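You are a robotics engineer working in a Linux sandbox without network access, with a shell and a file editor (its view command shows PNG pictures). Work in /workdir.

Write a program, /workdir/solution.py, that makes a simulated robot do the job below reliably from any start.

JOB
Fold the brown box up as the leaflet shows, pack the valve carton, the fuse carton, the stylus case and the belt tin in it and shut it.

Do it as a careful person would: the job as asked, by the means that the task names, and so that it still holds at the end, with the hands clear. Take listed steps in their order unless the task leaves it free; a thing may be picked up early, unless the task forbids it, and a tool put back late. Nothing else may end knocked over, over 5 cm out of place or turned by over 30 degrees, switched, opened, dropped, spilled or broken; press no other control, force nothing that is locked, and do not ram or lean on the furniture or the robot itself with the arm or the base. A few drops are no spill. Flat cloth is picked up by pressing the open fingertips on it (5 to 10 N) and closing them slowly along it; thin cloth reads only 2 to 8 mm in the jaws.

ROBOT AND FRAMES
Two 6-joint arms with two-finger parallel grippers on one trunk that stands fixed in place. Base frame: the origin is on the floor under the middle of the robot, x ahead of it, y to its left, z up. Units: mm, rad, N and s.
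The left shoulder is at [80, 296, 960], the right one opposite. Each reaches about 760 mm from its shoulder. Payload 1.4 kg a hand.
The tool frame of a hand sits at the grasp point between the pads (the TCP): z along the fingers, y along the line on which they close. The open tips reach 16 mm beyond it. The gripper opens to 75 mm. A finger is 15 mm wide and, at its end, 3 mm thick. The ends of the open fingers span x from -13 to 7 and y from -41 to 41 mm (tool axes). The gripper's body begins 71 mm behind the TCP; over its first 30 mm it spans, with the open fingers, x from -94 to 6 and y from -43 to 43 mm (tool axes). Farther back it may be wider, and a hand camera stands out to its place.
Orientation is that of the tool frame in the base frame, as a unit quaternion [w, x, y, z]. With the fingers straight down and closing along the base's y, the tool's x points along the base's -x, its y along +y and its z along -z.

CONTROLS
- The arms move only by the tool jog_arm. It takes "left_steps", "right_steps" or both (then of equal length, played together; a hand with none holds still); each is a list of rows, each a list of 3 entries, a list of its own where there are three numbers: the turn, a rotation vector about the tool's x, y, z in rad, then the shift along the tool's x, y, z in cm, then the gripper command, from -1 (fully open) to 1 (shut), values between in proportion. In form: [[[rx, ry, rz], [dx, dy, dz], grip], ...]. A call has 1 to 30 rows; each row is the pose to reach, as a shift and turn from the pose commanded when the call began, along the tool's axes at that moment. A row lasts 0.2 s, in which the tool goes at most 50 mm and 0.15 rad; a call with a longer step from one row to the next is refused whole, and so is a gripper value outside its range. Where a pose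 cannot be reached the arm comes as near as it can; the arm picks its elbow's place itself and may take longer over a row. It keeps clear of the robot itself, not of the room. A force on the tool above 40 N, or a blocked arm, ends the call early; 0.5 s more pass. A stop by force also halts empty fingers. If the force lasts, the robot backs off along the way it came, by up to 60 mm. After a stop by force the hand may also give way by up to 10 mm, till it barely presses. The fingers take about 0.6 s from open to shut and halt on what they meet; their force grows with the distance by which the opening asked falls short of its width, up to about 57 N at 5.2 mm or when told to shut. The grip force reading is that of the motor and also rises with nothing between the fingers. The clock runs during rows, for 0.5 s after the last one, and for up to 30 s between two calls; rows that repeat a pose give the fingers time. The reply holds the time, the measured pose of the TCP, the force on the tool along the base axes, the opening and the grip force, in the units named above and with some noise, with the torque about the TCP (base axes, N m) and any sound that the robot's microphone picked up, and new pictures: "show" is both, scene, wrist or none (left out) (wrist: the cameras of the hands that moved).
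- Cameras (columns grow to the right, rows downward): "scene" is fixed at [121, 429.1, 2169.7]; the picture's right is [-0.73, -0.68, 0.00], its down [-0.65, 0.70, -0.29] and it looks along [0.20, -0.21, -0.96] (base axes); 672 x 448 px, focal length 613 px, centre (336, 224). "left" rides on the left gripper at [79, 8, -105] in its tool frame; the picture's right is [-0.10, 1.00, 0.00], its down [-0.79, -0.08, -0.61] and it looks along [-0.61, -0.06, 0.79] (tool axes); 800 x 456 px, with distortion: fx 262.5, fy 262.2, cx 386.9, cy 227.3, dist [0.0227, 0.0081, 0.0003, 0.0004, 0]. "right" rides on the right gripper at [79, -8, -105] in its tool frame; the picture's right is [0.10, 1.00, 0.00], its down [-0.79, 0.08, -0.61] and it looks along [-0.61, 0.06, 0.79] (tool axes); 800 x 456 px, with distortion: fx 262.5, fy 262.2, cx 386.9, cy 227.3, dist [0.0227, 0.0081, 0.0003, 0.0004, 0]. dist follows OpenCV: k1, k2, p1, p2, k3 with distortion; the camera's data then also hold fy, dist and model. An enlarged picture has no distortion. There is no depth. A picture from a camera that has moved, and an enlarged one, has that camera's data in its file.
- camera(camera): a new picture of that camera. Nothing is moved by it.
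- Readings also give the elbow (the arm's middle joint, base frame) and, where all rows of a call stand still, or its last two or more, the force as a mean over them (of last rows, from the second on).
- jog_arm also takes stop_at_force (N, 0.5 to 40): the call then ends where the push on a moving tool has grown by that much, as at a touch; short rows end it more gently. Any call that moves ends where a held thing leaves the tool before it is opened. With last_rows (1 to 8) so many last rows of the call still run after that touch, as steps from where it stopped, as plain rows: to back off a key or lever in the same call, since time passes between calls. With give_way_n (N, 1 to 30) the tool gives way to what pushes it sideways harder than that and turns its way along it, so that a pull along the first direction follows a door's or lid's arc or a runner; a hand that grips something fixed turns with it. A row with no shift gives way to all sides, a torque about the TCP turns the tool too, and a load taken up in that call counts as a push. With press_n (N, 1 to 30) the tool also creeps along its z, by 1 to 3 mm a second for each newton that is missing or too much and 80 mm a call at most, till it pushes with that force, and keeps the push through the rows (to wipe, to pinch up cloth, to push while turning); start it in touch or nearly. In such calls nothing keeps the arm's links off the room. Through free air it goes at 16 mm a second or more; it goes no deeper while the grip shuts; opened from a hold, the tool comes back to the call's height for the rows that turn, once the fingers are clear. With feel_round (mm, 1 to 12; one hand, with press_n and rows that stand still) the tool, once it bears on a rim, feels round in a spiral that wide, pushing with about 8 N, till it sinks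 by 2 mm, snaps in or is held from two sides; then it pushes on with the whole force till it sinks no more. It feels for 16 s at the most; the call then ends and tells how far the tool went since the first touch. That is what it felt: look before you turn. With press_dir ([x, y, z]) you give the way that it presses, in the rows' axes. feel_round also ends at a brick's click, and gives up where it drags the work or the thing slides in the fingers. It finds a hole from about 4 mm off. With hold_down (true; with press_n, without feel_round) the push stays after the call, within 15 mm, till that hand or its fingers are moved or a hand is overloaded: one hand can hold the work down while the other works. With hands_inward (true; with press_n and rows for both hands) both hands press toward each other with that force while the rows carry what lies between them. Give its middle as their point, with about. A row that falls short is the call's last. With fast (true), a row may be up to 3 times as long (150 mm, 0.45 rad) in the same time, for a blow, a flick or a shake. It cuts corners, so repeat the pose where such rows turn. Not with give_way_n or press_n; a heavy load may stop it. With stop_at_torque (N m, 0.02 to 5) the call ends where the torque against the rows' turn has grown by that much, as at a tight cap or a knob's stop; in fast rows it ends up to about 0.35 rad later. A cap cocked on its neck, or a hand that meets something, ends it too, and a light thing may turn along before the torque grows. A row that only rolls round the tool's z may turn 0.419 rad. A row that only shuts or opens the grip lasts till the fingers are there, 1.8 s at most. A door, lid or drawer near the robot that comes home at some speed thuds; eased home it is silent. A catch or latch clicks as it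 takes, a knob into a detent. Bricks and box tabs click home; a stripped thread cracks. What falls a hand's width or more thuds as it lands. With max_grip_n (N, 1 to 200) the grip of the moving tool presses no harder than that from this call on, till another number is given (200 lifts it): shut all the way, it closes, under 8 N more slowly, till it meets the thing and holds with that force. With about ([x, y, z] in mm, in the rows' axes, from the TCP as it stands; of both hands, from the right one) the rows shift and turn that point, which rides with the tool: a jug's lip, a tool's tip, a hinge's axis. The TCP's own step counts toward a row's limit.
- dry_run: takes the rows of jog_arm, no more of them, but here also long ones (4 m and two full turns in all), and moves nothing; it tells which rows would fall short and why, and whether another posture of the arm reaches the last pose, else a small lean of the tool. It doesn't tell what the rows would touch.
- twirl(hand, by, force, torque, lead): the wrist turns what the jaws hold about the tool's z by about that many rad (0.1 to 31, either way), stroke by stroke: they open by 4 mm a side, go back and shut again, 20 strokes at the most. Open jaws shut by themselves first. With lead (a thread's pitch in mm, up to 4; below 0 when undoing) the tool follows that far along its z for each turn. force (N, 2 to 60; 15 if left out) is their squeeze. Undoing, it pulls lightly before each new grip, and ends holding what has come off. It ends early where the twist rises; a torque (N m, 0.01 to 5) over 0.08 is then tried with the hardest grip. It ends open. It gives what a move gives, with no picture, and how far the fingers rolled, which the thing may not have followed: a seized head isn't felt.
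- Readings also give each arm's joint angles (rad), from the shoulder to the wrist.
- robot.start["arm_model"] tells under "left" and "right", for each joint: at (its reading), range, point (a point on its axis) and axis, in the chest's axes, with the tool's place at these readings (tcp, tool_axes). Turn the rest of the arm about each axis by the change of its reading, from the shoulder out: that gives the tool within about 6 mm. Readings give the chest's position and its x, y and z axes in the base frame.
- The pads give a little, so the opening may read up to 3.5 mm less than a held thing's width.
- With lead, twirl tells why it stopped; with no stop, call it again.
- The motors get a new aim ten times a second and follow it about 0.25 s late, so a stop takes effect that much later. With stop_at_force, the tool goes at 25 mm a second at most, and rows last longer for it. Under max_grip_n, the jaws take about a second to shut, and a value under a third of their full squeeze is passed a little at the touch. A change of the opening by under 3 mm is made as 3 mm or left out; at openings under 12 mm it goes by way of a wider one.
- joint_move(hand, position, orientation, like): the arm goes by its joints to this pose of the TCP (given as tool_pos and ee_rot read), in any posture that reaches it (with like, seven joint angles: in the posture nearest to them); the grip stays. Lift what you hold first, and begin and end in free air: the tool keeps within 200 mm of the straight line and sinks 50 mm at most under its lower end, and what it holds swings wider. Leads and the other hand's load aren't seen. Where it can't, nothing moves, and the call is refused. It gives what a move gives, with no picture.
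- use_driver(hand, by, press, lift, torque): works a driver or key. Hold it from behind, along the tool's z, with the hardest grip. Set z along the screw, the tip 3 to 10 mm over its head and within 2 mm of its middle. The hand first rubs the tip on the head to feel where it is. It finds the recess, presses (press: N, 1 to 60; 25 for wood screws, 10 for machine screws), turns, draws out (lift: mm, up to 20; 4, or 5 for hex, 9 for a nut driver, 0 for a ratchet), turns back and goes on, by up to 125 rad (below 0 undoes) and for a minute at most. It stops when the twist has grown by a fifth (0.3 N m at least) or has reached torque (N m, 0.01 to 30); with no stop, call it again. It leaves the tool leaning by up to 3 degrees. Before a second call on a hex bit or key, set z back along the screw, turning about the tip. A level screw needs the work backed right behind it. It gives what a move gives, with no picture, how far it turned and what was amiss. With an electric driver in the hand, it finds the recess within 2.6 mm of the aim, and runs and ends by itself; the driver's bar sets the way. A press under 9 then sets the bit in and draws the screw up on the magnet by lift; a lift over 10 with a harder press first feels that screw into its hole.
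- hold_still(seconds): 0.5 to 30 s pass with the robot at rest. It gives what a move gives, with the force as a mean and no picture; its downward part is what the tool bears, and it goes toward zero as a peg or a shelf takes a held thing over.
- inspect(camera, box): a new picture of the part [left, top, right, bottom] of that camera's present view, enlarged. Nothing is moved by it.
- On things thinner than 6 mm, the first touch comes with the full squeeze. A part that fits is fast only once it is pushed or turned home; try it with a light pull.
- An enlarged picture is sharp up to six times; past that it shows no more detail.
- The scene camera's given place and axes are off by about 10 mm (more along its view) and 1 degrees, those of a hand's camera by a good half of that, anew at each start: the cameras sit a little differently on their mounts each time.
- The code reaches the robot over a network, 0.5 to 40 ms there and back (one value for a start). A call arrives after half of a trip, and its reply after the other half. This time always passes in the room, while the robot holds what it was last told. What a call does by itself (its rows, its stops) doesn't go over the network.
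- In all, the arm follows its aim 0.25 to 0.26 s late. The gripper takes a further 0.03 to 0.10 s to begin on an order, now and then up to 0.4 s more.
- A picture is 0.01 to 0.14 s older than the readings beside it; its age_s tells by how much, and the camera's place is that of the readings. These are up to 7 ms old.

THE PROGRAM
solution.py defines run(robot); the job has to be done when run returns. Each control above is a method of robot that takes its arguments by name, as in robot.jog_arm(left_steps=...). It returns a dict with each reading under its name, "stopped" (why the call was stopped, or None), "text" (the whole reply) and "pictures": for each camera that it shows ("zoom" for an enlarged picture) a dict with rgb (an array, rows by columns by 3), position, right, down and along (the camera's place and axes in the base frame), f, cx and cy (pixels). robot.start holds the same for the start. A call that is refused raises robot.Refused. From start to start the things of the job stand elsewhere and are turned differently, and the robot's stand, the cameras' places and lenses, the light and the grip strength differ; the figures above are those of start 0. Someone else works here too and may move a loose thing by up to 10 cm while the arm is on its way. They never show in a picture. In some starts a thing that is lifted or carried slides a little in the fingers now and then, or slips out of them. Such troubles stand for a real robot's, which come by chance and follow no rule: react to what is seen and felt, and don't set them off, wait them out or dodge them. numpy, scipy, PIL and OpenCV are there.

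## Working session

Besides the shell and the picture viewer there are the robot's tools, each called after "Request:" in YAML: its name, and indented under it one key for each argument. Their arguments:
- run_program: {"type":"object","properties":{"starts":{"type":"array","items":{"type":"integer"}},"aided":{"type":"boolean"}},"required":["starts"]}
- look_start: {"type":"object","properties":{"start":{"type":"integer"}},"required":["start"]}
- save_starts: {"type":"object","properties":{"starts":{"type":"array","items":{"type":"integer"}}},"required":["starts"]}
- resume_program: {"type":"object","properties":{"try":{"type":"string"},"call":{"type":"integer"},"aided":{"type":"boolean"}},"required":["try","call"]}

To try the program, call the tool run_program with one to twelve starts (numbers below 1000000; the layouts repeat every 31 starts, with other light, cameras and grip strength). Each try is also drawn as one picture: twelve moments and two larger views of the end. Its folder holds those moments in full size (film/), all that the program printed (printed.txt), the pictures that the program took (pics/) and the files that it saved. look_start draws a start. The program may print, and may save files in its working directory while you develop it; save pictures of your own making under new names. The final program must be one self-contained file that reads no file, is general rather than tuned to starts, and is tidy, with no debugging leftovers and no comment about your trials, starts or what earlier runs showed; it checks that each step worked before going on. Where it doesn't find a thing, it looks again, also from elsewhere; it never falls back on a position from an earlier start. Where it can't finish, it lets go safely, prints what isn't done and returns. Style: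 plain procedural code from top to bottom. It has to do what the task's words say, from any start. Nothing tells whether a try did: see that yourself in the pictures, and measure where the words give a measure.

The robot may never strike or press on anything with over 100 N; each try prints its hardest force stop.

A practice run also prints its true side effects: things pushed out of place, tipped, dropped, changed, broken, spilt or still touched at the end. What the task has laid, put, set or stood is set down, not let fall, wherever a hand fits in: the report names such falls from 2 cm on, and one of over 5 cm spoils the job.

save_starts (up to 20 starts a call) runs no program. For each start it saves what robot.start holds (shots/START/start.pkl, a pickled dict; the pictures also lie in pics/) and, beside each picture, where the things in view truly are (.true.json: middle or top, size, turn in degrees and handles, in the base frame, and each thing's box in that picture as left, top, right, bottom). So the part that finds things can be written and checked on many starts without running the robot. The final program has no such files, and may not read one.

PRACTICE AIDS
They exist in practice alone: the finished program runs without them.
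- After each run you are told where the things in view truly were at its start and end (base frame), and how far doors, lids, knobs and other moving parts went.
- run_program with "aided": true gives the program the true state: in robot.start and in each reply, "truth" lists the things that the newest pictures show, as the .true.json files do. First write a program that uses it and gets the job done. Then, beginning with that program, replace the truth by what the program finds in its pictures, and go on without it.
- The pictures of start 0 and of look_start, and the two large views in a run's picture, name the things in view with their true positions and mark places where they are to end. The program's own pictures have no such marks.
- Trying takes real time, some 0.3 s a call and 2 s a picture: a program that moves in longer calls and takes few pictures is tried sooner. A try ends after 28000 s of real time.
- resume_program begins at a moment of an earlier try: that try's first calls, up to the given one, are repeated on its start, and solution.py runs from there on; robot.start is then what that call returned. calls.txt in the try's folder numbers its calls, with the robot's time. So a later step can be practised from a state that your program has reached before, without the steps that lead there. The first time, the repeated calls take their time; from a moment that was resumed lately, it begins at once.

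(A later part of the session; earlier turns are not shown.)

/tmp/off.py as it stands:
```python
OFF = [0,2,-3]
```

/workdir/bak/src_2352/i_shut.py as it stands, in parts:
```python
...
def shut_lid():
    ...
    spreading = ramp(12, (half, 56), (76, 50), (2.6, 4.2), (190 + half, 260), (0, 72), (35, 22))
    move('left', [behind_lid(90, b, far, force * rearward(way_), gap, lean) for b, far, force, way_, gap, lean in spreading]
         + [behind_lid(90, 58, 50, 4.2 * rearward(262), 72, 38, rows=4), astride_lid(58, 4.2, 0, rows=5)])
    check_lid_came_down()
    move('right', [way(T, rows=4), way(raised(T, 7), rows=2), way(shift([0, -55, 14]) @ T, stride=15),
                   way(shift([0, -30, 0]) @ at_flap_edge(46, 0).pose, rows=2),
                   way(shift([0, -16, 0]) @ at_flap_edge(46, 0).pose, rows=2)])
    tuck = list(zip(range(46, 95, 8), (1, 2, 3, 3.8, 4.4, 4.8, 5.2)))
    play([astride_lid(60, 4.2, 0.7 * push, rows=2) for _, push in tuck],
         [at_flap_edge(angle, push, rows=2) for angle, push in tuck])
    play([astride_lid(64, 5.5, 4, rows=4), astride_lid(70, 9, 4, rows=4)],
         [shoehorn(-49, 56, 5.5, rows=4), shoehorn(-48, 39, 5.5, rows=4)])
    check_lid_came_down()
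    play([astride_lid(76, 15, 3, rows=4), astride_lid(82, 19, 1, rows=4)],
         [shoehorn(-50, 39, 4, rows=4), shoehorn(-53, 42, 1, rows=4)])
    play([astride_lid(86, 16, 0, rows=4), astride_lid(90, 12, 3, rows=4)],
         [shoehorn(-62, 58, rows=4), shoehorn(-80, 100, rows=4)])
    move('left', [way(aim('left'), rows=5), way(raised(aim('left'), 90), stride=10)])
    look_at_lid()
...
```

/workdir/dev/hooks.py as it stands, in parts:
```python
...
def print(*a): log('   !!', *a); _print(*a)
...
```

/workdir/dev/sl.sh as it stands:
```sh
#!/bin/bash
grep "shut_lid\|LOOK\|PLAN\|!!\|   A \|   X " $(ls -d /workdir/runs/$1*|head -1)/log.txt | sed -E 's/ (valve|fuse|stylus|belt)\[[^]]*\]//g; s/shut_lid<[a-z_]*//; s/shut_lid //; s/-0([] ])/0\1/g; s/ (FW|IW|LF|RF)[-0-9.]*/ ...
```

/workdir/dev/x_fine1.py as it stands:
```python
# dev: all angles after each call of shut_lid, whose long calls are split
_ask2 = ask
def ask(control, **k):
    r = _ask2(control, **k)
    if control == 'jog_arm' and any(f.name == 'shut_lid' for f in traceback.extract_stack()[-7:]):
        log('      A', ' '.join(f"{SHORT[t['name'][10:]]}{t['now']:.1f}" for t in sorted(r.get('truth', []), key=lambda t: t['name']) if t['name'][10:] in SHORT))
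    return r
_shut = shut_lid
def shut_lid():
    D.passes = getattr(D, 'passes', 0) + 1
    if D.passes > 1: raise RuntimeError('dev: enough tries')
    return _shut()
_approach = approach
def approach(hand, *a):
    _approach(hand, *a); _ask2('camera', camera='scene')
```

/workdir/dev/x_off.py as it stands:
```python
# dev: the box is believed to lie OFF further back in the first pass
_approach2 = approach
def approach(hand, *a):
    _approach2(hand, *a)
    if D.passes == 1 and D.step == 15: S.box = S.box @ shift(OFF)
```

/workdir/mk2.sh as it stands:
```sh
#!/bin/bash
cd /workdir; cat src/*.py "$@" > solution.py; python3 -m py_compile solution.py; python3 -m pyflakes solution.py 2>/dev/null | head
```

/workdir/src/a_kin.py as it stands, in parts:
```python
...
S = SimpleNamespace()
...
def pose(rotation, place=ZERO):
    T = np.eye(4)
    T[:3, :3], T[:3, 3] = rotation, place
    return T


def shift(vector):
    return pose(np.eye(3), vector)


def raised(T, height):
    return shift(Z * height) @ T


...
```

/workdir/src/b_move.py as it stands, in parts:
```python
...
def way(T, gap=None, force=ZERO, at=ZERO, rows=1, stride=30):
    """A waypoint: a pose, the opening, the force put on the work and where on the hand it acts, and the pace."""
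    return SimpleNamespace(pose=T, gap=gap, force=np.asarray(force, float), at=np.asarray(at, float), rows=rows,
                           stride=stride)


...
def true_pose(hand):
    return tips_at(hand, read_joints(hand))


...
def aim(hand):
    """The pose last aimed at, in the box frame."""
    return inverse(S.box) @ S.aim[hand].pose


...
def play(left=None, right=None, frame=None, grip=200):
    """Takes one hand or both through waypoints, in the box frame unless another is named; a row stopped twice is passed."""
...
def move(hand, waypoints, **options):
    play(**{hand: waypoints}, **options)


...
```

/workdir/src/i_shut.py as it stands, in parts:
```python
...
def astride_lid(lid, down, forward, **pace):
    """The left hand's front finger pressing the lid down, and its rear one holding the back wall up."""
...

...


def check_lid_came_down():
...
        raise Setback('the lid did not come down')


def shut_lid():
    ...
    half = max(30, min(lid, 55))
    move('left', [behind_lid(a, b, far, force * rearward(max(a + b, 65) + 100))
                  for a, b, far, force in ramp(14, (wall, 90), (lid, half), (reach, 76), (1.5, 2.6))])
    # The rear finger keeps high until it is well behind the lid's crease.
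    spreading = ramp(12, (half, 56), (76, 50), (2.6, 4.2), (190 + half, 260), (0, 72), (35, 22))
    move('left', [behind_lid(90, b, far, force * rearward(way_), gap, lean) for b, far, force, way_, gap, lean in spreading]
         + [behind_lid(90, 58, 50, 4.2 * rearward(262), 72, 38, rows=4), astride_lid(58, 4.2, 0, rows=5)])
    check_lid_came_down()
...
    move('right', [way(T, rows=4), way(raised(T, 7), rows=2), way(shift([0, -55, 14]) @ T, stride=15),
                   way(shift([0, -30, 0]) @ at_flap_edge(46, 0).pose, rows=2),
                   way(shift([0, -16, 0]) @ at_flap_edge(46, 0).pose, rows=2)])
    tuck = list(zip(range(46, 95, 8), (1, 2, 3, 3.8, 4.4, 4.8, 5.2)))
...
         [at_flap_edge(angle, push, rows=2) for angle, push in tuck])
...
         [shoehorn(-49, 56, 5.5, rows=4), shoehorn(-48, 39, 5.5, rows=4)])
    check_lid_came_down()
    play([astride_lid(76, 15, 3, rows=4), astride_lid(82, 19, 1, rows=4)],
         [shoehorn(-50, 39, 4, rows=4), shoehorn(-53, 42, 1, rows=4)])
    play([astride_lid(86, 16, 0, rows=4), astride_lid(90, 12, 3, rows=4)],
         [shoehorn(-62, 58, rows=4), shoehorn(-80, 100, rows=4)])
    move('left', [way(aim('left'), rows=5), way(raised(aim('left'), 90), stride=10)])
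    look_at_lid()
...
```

```bash
cd /workdir; dev/sl.sh 129 | tail -16
python3 - <<'EOF'
s=open('src/i_shut.py').read()
s=s.replace('''def check_lid_came_down():
    if true_pose('left')[2, 3] > S.aim['left'].pose[2, 3] + 9:
''','''def sunk_below_aim(hand):
    return S.aim[hand].pose[2, 3] - true_pose(hand)[2, 3]


def check_lid_came_down():
    if sunk_below_aim('left') < -9:
''')
s=s.replace('''    move('right', [way(T, rows=4), way(raised(T, 7), rows=2), way(shift([0, -55, 14])''','''    # The lid has to stay high enough for its flap to pass over the front wall.
    back = np.clip(1.6 * (sunk_below_aim('left') - 2), 0, 14)
    move('left', [astride_lid(58 - back, 4.2, 0, rows=4)])
    move('right', [way(T, rows=4), way(raised(T, 7), rows=2), way(shift([0, -55, 14])''')
s=s.replace("play([astride_lid(60, 4.2, 0.7","play([astride_lid(60 - back, 4.2, 0.7")
s=s.replace("play([astride_lid(64, 5.5, 4, rows=4), astride_lid(70, 9, 4, rows=4)]","play([astride_lid(64 - back, 5.5, 4, rows=4), astride_lid(70 - back / 2, 9, 4, rows=4)]")
open('src/i_shut.py','w').write(s)
EOF
diff bak/src_2352/i_shut.py src/i_shut.py; python3 dev/mkfail2.py dev/x_fine1.py dev/x_off.py /tmp/off.py
```

```text
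 LOOK [462 42 -10] {'name': 'brown box', 'centre': [460.0, 45.0, 741.0], 'size': [193.0, 138.0, 3.0], 'yaw': -11.0, 'tilt': 0, 'foot_top_z': [740.0, 743.0]}
 PLAN [462 42 -10] margin 26 worth 0 
#578 L d[-1 1 -2] F[-1 0 1] g0.0/41 | BW31.1 LB83.3 LW93.9 LS89.0 LID14.6 FL53.2 RB83.2 RW97.0 RS89.0 WT84.0
#579 travel<R d[-2 0 -2] F[-1 -1 0] g0.0/41 | LB83.3 LW93.9 LS89.0 LID14.6 FL53.2 RW97.0 RS89.0 WT84.0
#580 R d[-3 1 -2] F[1 -1 14] g0.0/40 | LB83.3 LW93.9 LS89.0 LID14.6 FL53.2 RW97.0 RS89.0 WT84.7
#581 L d[-3 -3 -1] F[-3 1 2] g0.0/41 | BW89.3 LB89.5 LW93.9 LS89.0 LID32.4 FL53.1 RW97.0 WT84.8
#582 L d[-4 1 -6] F[0 0 4] g58.9/1 | BW90.4 LB89.9 LW93.9 LS89.0 LID66.0 FL52.6 RB89.9 WT85.1
#583 R d[0 0 0] F[-3 -2 1] g0.0/41 | BW90.5 LB90.0 LW93.9 LS89.0 LID66.1 FL52.4 RB90.0 WT85.1
#584 R d[0 2 7] F[-5 -10 3] g0.0/41 L d[-6 -3 -6] F[2 4 2] g58.7/0 | BW86.4 LB89.3 LW93.9 LS89.0 LID76.1 FL81.8 RB89.3 WT85.1
#585 R d[-1 -10 23] F[0 -9 9] g0.0/40 L d[-6 1 -1] F[-1 6 9] g58.8/1 | BW85.6 LB89.2 LW93.9 LS89.0 LID76.4 FL86.2 RB89.2 WT85.4
#586 R d[-1 -11 11] F[2 -4 4] g0.0/41 L d[-7 2 7] F[0 5 22] g56.1/2 | BW90.5 LB90.0 LW93.9 LS89.0 LID71.0 FL91.6 RB90.0 WT85.5
#587 R d[1 1 1] F[3 2 0] g0.0/40 L d[-6 0 3] F[-5 8 16] g55.6/0 | BW90.6 LB90.4 LW93.9 LS89.0 LID86.2 FL27.4 RB90.4 WT85.5
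#588 L d[0 0 1] F[3 -1 0] g55.7/0 brown[462 40 741 -9 0] | BW83.9 LB89.1 LW93.9 LID67.9 FL47.4 RB89.1 RW97.0 WT85.5
 LOOK [463 38 -9] err [2 -4 0] RB82/86
 !! enough tries
 !! real 81s cpu 7s
53a54,57
> def sunk_below_aim(hand):
>     return S.aim[hand].pose[2, 3] - true_pose(hand)[2, 3]
> 
> 
55c59
<     if true_pose('left')[2, 3] > S.aim['left'].pose[2, 3] + 9:
---
>     if sunk_below_aim('left') < -9:
83a88,90
>     # The lid has to stay high enough for its flap to pass over the front wall.
>     back = np.clip(1.6 * (sunk_below_aim('left') - 2), 0, 14)
>     move('left', [astride_lid(58 - back, 4.2, 0, rows=4)])
88c95
<     play([astride_lid(60, 4.2, 0.7 * push, rows=2) for _, push in tuck],
---
>     play([astride_lid(60 - back, 4.2, 0.7 * push, rows=2) for _, push in tuck],
90c97
<     play([astride_lid(64, 5.5, 4, rows=4), astride_lid(70, 9, 4, rows=4)],
---
>     play([astride_lid(64 - back, 5.5, 4, rows=4), astride_lid(70 - back / 2, 9, 4, rows=4)],
```

Request:
resume_program:
  try: "126_start935015"
  call: 571
  aided: true

```text
start 935015: the program ran to its end; ended at 1512 s after 30 calls; force stops 0; side effects: none; picture: runs/130_start935015/film.png
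truly, at the start (base frame, mm): brown box middle [513.0, 82.0, 741.0], turned 11.0 degrees; valve carton middle [443.0, -376.0, 762.0], turned 5.0 degrees; brown box inside top [513.0, 83.0, 743.0], turned 11.0 degrees; fuse carton middle [470.0, -306.0, 762.0], turned -11.0 degrees; stylus case middle [437.0, -235.0, 760.0], turned 11.0 degrees; belt tin middle [469.0, -161.0, 759.0], turned -2.0 degrees; order board middle [456.0, -261.0, 745.0], turned -2.0 degrees; brown box left side middle [394.0, 59.0, 741.0], turned to 0.0 degrees (shut 90.0, open 0.0); brown box left front ear middle [413.0, -35.0, 741.0], turned to -0.0 degrees (shut 90.0, open 0.0); brown box left back ear middle [377.0, 150.0, 741.0], turned to 0.0 degrees (shut 90.0, open 0.0); brown box inner wall middle [541.0, -63.0, 741.0], turned to -0.0 degrees (shut 90.0, open 0.0); brown box wall top middle [536.0, -37.0, 741.0], turned to -0.0 degrees (shut 90.0, open 0.0); brown box left lid wing middle [370.0, 242.0, 741.0], turned to 0.0 degrees (shut 90.0, open 0.0); brown box front wall middle [531.0, -10.0, 741.0], turned to -0.0 degrees (shut 90.0, open 0.0); brown box back wall middle [495.0, 173.0, 741.0], turned to -0.0 degrees (shut 90.0, open 0.0); brown box lid middle [478.0, 260.0, 741.0], turned to -0.0 degrees (shut 90.0, open 0.0)
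truly, at the end (base frame, mm): brown box middle [456.0, 31.0, 741.0], turned -12.0 degrees; brown box inside top [456.0, 32.0, 743.0], turned -12.0 degrees; order board middle [456.0, -261.0, 745.0], turned -1.0 degrees; brown box left back ear middle [401.0, 110.0, 766.0], turned to 89.4 degrees (shut 90.0, open 0.0); putty tin middle [620.0, -475.0, 757.0], turned -100.0 degrees; brown box left lid wing middle [368.0, 55.0, 768.0], turned to 93.5 degrees (shut 90.0, open 0.0); brown box left side middle [361.0, 51.0, 766.0], turned to 89.7 degrees (shut 90.0, open 0.0); brown box back wall middle [470.0, 99.0, 766.0], turned to 87.6 degrees (shut 90.0, open 0.0)
truly, parts that move: brown box left side turns from 90 (shut) to 0 (open) degrees: 0 at the start, 0 to 89.7 on the way, 89.7 at the end; brown box left front ear turns from 90 (shut) to 0 (open) degrees: -0 at the start, -0 to -0 on the way, -0 at the end; brown box left back ear turns from 90 (shut) to 0 (open) degrees: 0 at the start, 0 to 90 on the way, 89.4 at the end; brown box inner wall turns from 90 (shut) to 0 (open) degrees: -0 at the start, -0 to 95.1 on the way, 93 at the end; brown box wall top turns from 90 (shut) to 0 (open) degrees: -0 at the start, -0 to 86.2 on the way, 86.1 at the end; brown box left lid wing turns from 90 (shut) to 0 (open) degrees: 0 at the start, 0 to 93.9 on the way, 93.5 at the end; brown box front wall turns from 90 (shut) to 0 (open) degrees: -0 at the start, -0 to 90.6 on the way, 89.4 at the end; brown box back wall turns from 90 (shut) to 0 (open) degrees: -0 at the start, -0 to 90.5 on the way, 87.6 at the end
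15:18 16:8 real 127s cpu 9s
```

```bash
cd /workdir; dev/sl.sh 130 | tail -17
```

```text
 LOOK [462 42 -10] {'name': 'brown box', 'centre': [460.0, 45.0, 741.0], 'size': [193.0, 138.0, 3.0], 'yaw': -11.0, 'tilt': 0, 'foot_top_z': [740.0, 743.0]}
 PLAN [462 42 -10] margin 26 worth 0 
#578 L d[-2 0 -3] F[-4 -1 2] g0.0/41 | BW31.1 LB83.3 LW93.9 LS89.0 LID14.6 FL53.2 RB83.2 RW97.0 RS89.0 WT84.0
#579 travel<R d[-2 0 -2] F[1 0 1] g0.0/41 | LB83.3 LW93.9 LS89.0 LID14.6 FL53.2 RW97.0 RS89.0 WT84.0
#580 R d[-3 1 -2] F[0 -6 19] g0.0/41 | LB83.3 LW93.9 LS89.0 LID14.6 FL53.2 RW97.0 RS89.0 WT85.8
#581 L d[-3 -4 -1] F[-1 2 2] g0.0/41 | BW89.6 LB89.6 LW93.9 LS89.1 LID32.6 FL53.1 RW97.0 WT85.9
#582 L d[-4 2 -6] F[0 0 4] g58.9/1 | BW90.0 LB89.6 LW93.9 LS89.1 LID66.6 FL52.2 RB89.6 WT86.2
#583 L d[-5 2 -9] F[-1 -1 3] g58.9/0 | BW89.9 LB89.6 LW93.9 LS89.1 LID63.8 FL52.2 RB89.6 WT86.2
#584 R d[0 0 0] F[-2 -1 0] g0.0/41 | BW90.2 LB89.7 LW93.9 LS89.1 LID63.5 FL52.2 RB89.7 WT86.2
#585 R d[0 9 4] F[-4 -7 2] g0.0/41 L d[-6 -1 -7] F[2 3 2] g58.7/0 | BW90.3 LB89.8 LW93.9 LS89.1 LID63.1 FL100.3 RB89.8 WT86.2
#586 R d[0 1 -1] F[2 -5 1] g0.0/41 L d[-6 3 -6] F[-1 5 7] g58.8/0 | BW90.4 LB89.8 LW93.9 LS89.1 LID73.3 FL112.9 RB89.8 WT86.2
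#587 R d[3 3 -4] F[0 2 0] g0.0/41 L d[-7 8 2] F[-1 4 20] g56.1/1 | BW89.4 LB89.5 LW93.9 LS89.1 LID76.3 FL113.1 RB89.5 WT86.2
#588 R d[0 -1 -2] F[0 0 -2] g0.0/41 L d[-7 -7 -1] F[-3 3 12] g53.3/0 brown[456 31 741 -12 0] | BW90.5 LB90.0 LW93.5 LS89.7 LID92.4 FL87.7 RB90.0 WT86.2
#589 L d[0 -1 0] F[0 0 -1] g53.2/0 | BW87.5 LB89.4 LW93.5 LS89.7 LID94.8 FL84.9 RB89.4 WT86.1
 LOOK [457 27 -12] err [0 -5 0] LW90/94 FL88/85 RW90/97
 PLAN [457 27 -12] margin 26 worth 0 
 !! 15:18 16:8 real 127s cpu 9s
```

```bash
cd /workdir && echo "OFF = [0,-5,4]" > /tmp/off.py && python3 dev/mkfail2.py dev/x_fine1.py dev/x_off.py /tmp/off.py
```

```text
(no output)
```

Request:
resume_program:
  try: "126_start935015"
  call: 571
  aided: true

```text
start 935015: the program ran to its end; ended at 1511 s after 30 calls; force stops 0; side effects: none; picture: runs/131_start935015/film.png
truly, at the start (base frame, mm): brown box middle [513.0, 82.0, 741.0], turned 11.0 degrees; valve carton middle [443.0, -376.0, 762.0], turned 5.0 degrees; brown box inside top [513.0, 83.0, 743.0], turned 11.0 degrees; fuse carton middle [470.0, -306.0, 762.0], turned -11.0 degrees; stylus case middle [437.0, -235.0, 760.0], turned 11.0 degrees; belt tin middle [469.0, -161.0, 759.0], turned -2.0 degrees; order board middle [456.0, -261.0, 745.0], turned -2.0 degrees; brown box left side middle [394.0, 59.0, 741.0], turned to 0.0 degrees (shut 90.0, open 0.0); brown box left front ear middle [413.0, -35.0, 741.0], turned to -0.0 degrees (shut 90.0, open 0.0); brown box left back ear middle [377.0, 150.0, 741.0], turned to 0.0 degrees (shut 90.0, open 0.0); brown box inner wall middle [541.0, -63.0, 741.0], turned to -0.0 degrees (shut 90.0, open 0.0); brown box wall top middle [536.0, -37.0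, 741.0], turned to -0.0 degrees (shut 90.0, open 0.0); brown box left lid wing middle [370.0, 242.0, 741.0], turned to 0.0 degrees (shut 90.0, open 0.0); brown box front wall middle [531.0, -10.0, 741.0], turned to -0.0 degrees (shut 90.0, open 0.0); brown box back wall middle [495.0, 173.0, 741.0], turned to -0.0 degrees (shut 90.0, open 0.0); brown box lid middle [478.0, 260.0, 741.0], turned to -0.0 degrees (shut 90.0, open 0.0)
truly, at the end (base frame, mm): brown box middle [455.0, 28.0, 741.0], turned -11.0 degrees; brown box inside top [455.0, 30.0, 743.0], turned -11.0 degrees; order board middle [456.0, -261.0, 745.0], turned -1.0 degrees; brown box left back ear middle [399.0, 106.0, 766.0], turned to 89.4 degrees (shut 90.0, open 0.0); putty tin middle [620.0, -475.0, 757.0], turned -100.0 degrees; brown box left lid wing middle [367.0, 50.0, 768.0], turned to 93.5 degrees (shut 90.0, open 0.0); brown box back wall middle [469.0, 97.0, 766.0], turned to 87.5 degrees (shut 90.0, open 0.0); brown box left side middle [360.0, 47.0, 766.0], turned to 89.8 degrees (shut 90.0, open 0.0)
truly, parts that move: brown box left side turns from 90 (shut) to 0 (open) degrees: 0 at the start, 0 to 89.8 on the way, 89.8 at the end; brown box left front ear turns from 90 (shut) to 0 (open) degrees: -0 at the start, -0 to -0 on the way, -0 at the end; brown box left back ear turns from 90 (shut) to 0 (open) degrees: 0 at the start, 0 to 90 on the way, 89.4 at the end; brown box inner wall turns from 90 (shut) to 0 (open) degrees: -0 at the start, -0 to 95.1 on the way, 92.7 at the end; brown box wall top turns from 90 (shut) to 0 (open) degrees: -0 at the start, -0 to 87.5 on the way, 87.2 at the end; brown box left lid wing turns from 90 (shut) to 0 (open) degrees: 0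 at the start, 0 to 93.9 on the way, 93.5 at the end; brown box front wall turns from 90 (shut) to 0 (open) degrees: -0 at the start, -0 to 90.6 on the way, 89.4 at the end; brown box back wall turns from 90 (shut) to 0 (open) degrees: -0 at the start, -0 to 90.5 on the way, 87.5 at the end
15:18 16:8 real 115s cpu 8s
```

```bash
cd /workdir; dev/sl.sh 131 | tail -15; ./mk2.sh && python3 /tmp/unused.py; cp solution.py bak/solution_0128.py; cp -r src bak/src_0128; diff bak/solution_2358.py solution.py; python3 - <<'EOF'
import glob,random
used={int(d.split('start')[1]) for d in glob.glob('runs/*_start*')}
random.seed(5)
out=[]
for lay in random.sample(range(31),10):
    while True:
        n=random.randrange(1000,32000)*31+lay
        if n not in used and n<10**6: break
    out.append(n)
print(out,[n%31 for n in out])
EOF
```

```text
#578 L d[-2 0 -2] F[-5 -1 1] g0.0/40 | BW31.1 LB83.3 LW93.9 LS89.0 LID14.6 FL53.2 RB83.2 RW97.0 RS89.0 WT84.0
#579 travel<R d[-2 0 -2] F[2 0 0] g0.0/40 | BW31.1 LW93.9 LS89.0 LID14.6 FL53.2 RW97.0 RS89.0 WT84.0
#580 R d[-4 -2 -10] F[-3 -4 11] g0.0/41 | BW31.1 LW93.9 LS89.0 LID14.6 FL53.2 RW97.0 RS89.0 WT84.1
#581 L d[-3 -3 -1] F[-7 0 1] g0.0/41 | BW90.3 LB89.8 LW93.9 LS89.0 LID33.5 FL53.1 RW97.0 WT84.1
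#582 L d[-5 4 -10] F[0 1 3] g58.8/1 | BW90.5 LB90.0 LW93.9 LS89.0 LID65.9 FL53.0 RB90.0 WT84.1
#583 L d[-6 5 -13] F[0 2 4] g58.8/1 | BW90.1 LB89.7 LW93.9 LS89.0 LID56.6 FL53.0 RB89.7 WT84.1
#584 R d[0 0 1] F[-2 -2 -1] g0.0/41 | BW90.2 LB89.7 LW93.9 LS89.0 LID56.5 FL53.0 RB89.7 WT84.1
#585 R d[-1 10 3] F[0 -5 0] g0.0/41 L d[-7 -1 -10] F[3 4 1] g58.7/0 brown[459 41 741 -10 0] | BW90.2 LB89.7 LW93.9 LS89.0 LID53.5 FL80.1 RB89.7 WT84.1
#586 R d[-2 4 -3] F[1 -4 -1] g0.0/41 L d[-7 3 -6] F[5 7 6] g58.7/0 | BW90.5 LB90.0 LW93.9 LS89.0 LID60.9 FL106.4 RB90.0 WT84.1
#587 R d[-1 2 -9] F[-2 0 -1] g0.0/41 L d[-8 10 -7] F[2 3 17] g56.1/2 brown[459 38 741 -10 0] | BW86.7 LB89.3 LW93.8 LS89.0 LID85.8 FL110.8 RB89.3 WT84.1
#588 R d[-1 0 0] F[0 0 -1] g0.0/41 L d[-8 -3 -8] F[-2 5 11] g55.9/0 brown[455 28 741 -11 0] | BW90.5 LB90.0 LW93.5 LS89.8 LID92.4 FL87.8 RB90.0 WT84.2
#589 L d[-1 -2 0] F[-4 1 -3] g55.9/0 | BW87.5 LB89.4 LW93.5 LS89.8 LID94.7 FL85.0 RB89.4 WT84.2
 LOOK [456 24 -11] err [0 -6 0] LW90/94 RW90/97
 PLAN [456 24 -11] margin 26 worth 0 
 !! 15:18 16:8 real 115s cpu 8s
unused run
{}
130 0 2262 False
[]
2096a2097,2100
> def sunk_below_aim(hand):
>     return S.aim[hand].pose[2, 3] - true_pose(hand)[2, 3]
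> 
> 
2098c2102
<     if true_pose('left')[2, 3] > S.aim['left'].pose[2, 3] + 9:
---
>     if sunk_below_aim('left') < -9:
2126a2131,2133
>     # The lid has to stay high enough for its flap to pass over the front wall.
>     back = np.clip(1.6 * (sunk_below_aim('left') - 2), 0, 14)
>     move('left', [astride_lid(58 - back, 4.2, 0, rows=4)])
2131c2138
<     play([astride_lid(60, 4.2, 0.7 * push, rows=2) for _, push in tuck],
---
>     play([astride_lid(60 - back, 4.2, 0.7 * push, rows=2) for _, push in tuck],
2133c2140
<     play([astride_lid(64, 5.5, 4, rows=4), astride_lid(70, 9, 4, rows=4)],
---
>     play([astride_lid(64 - back, 5.5, 4, rows=4), astride_lid(70 - back / 2, 9, 4, rows=4)],
[884635, 503975, 819229, 989252, 283985, 690237, 83697, 946140, 190325, 145979] [19, 8, 23, 11, 25, 22, 28, 20, 16, 0]
```

```bash
cd /workdir; cmp solution.py bak/solution_0128.py && echo same; grep -c "truth\|pickle" solution.py; ls runs | sort -n | tail -4
```

```text
same
0
128_start935015
129_start935015
130_start935015
131_start935015
```

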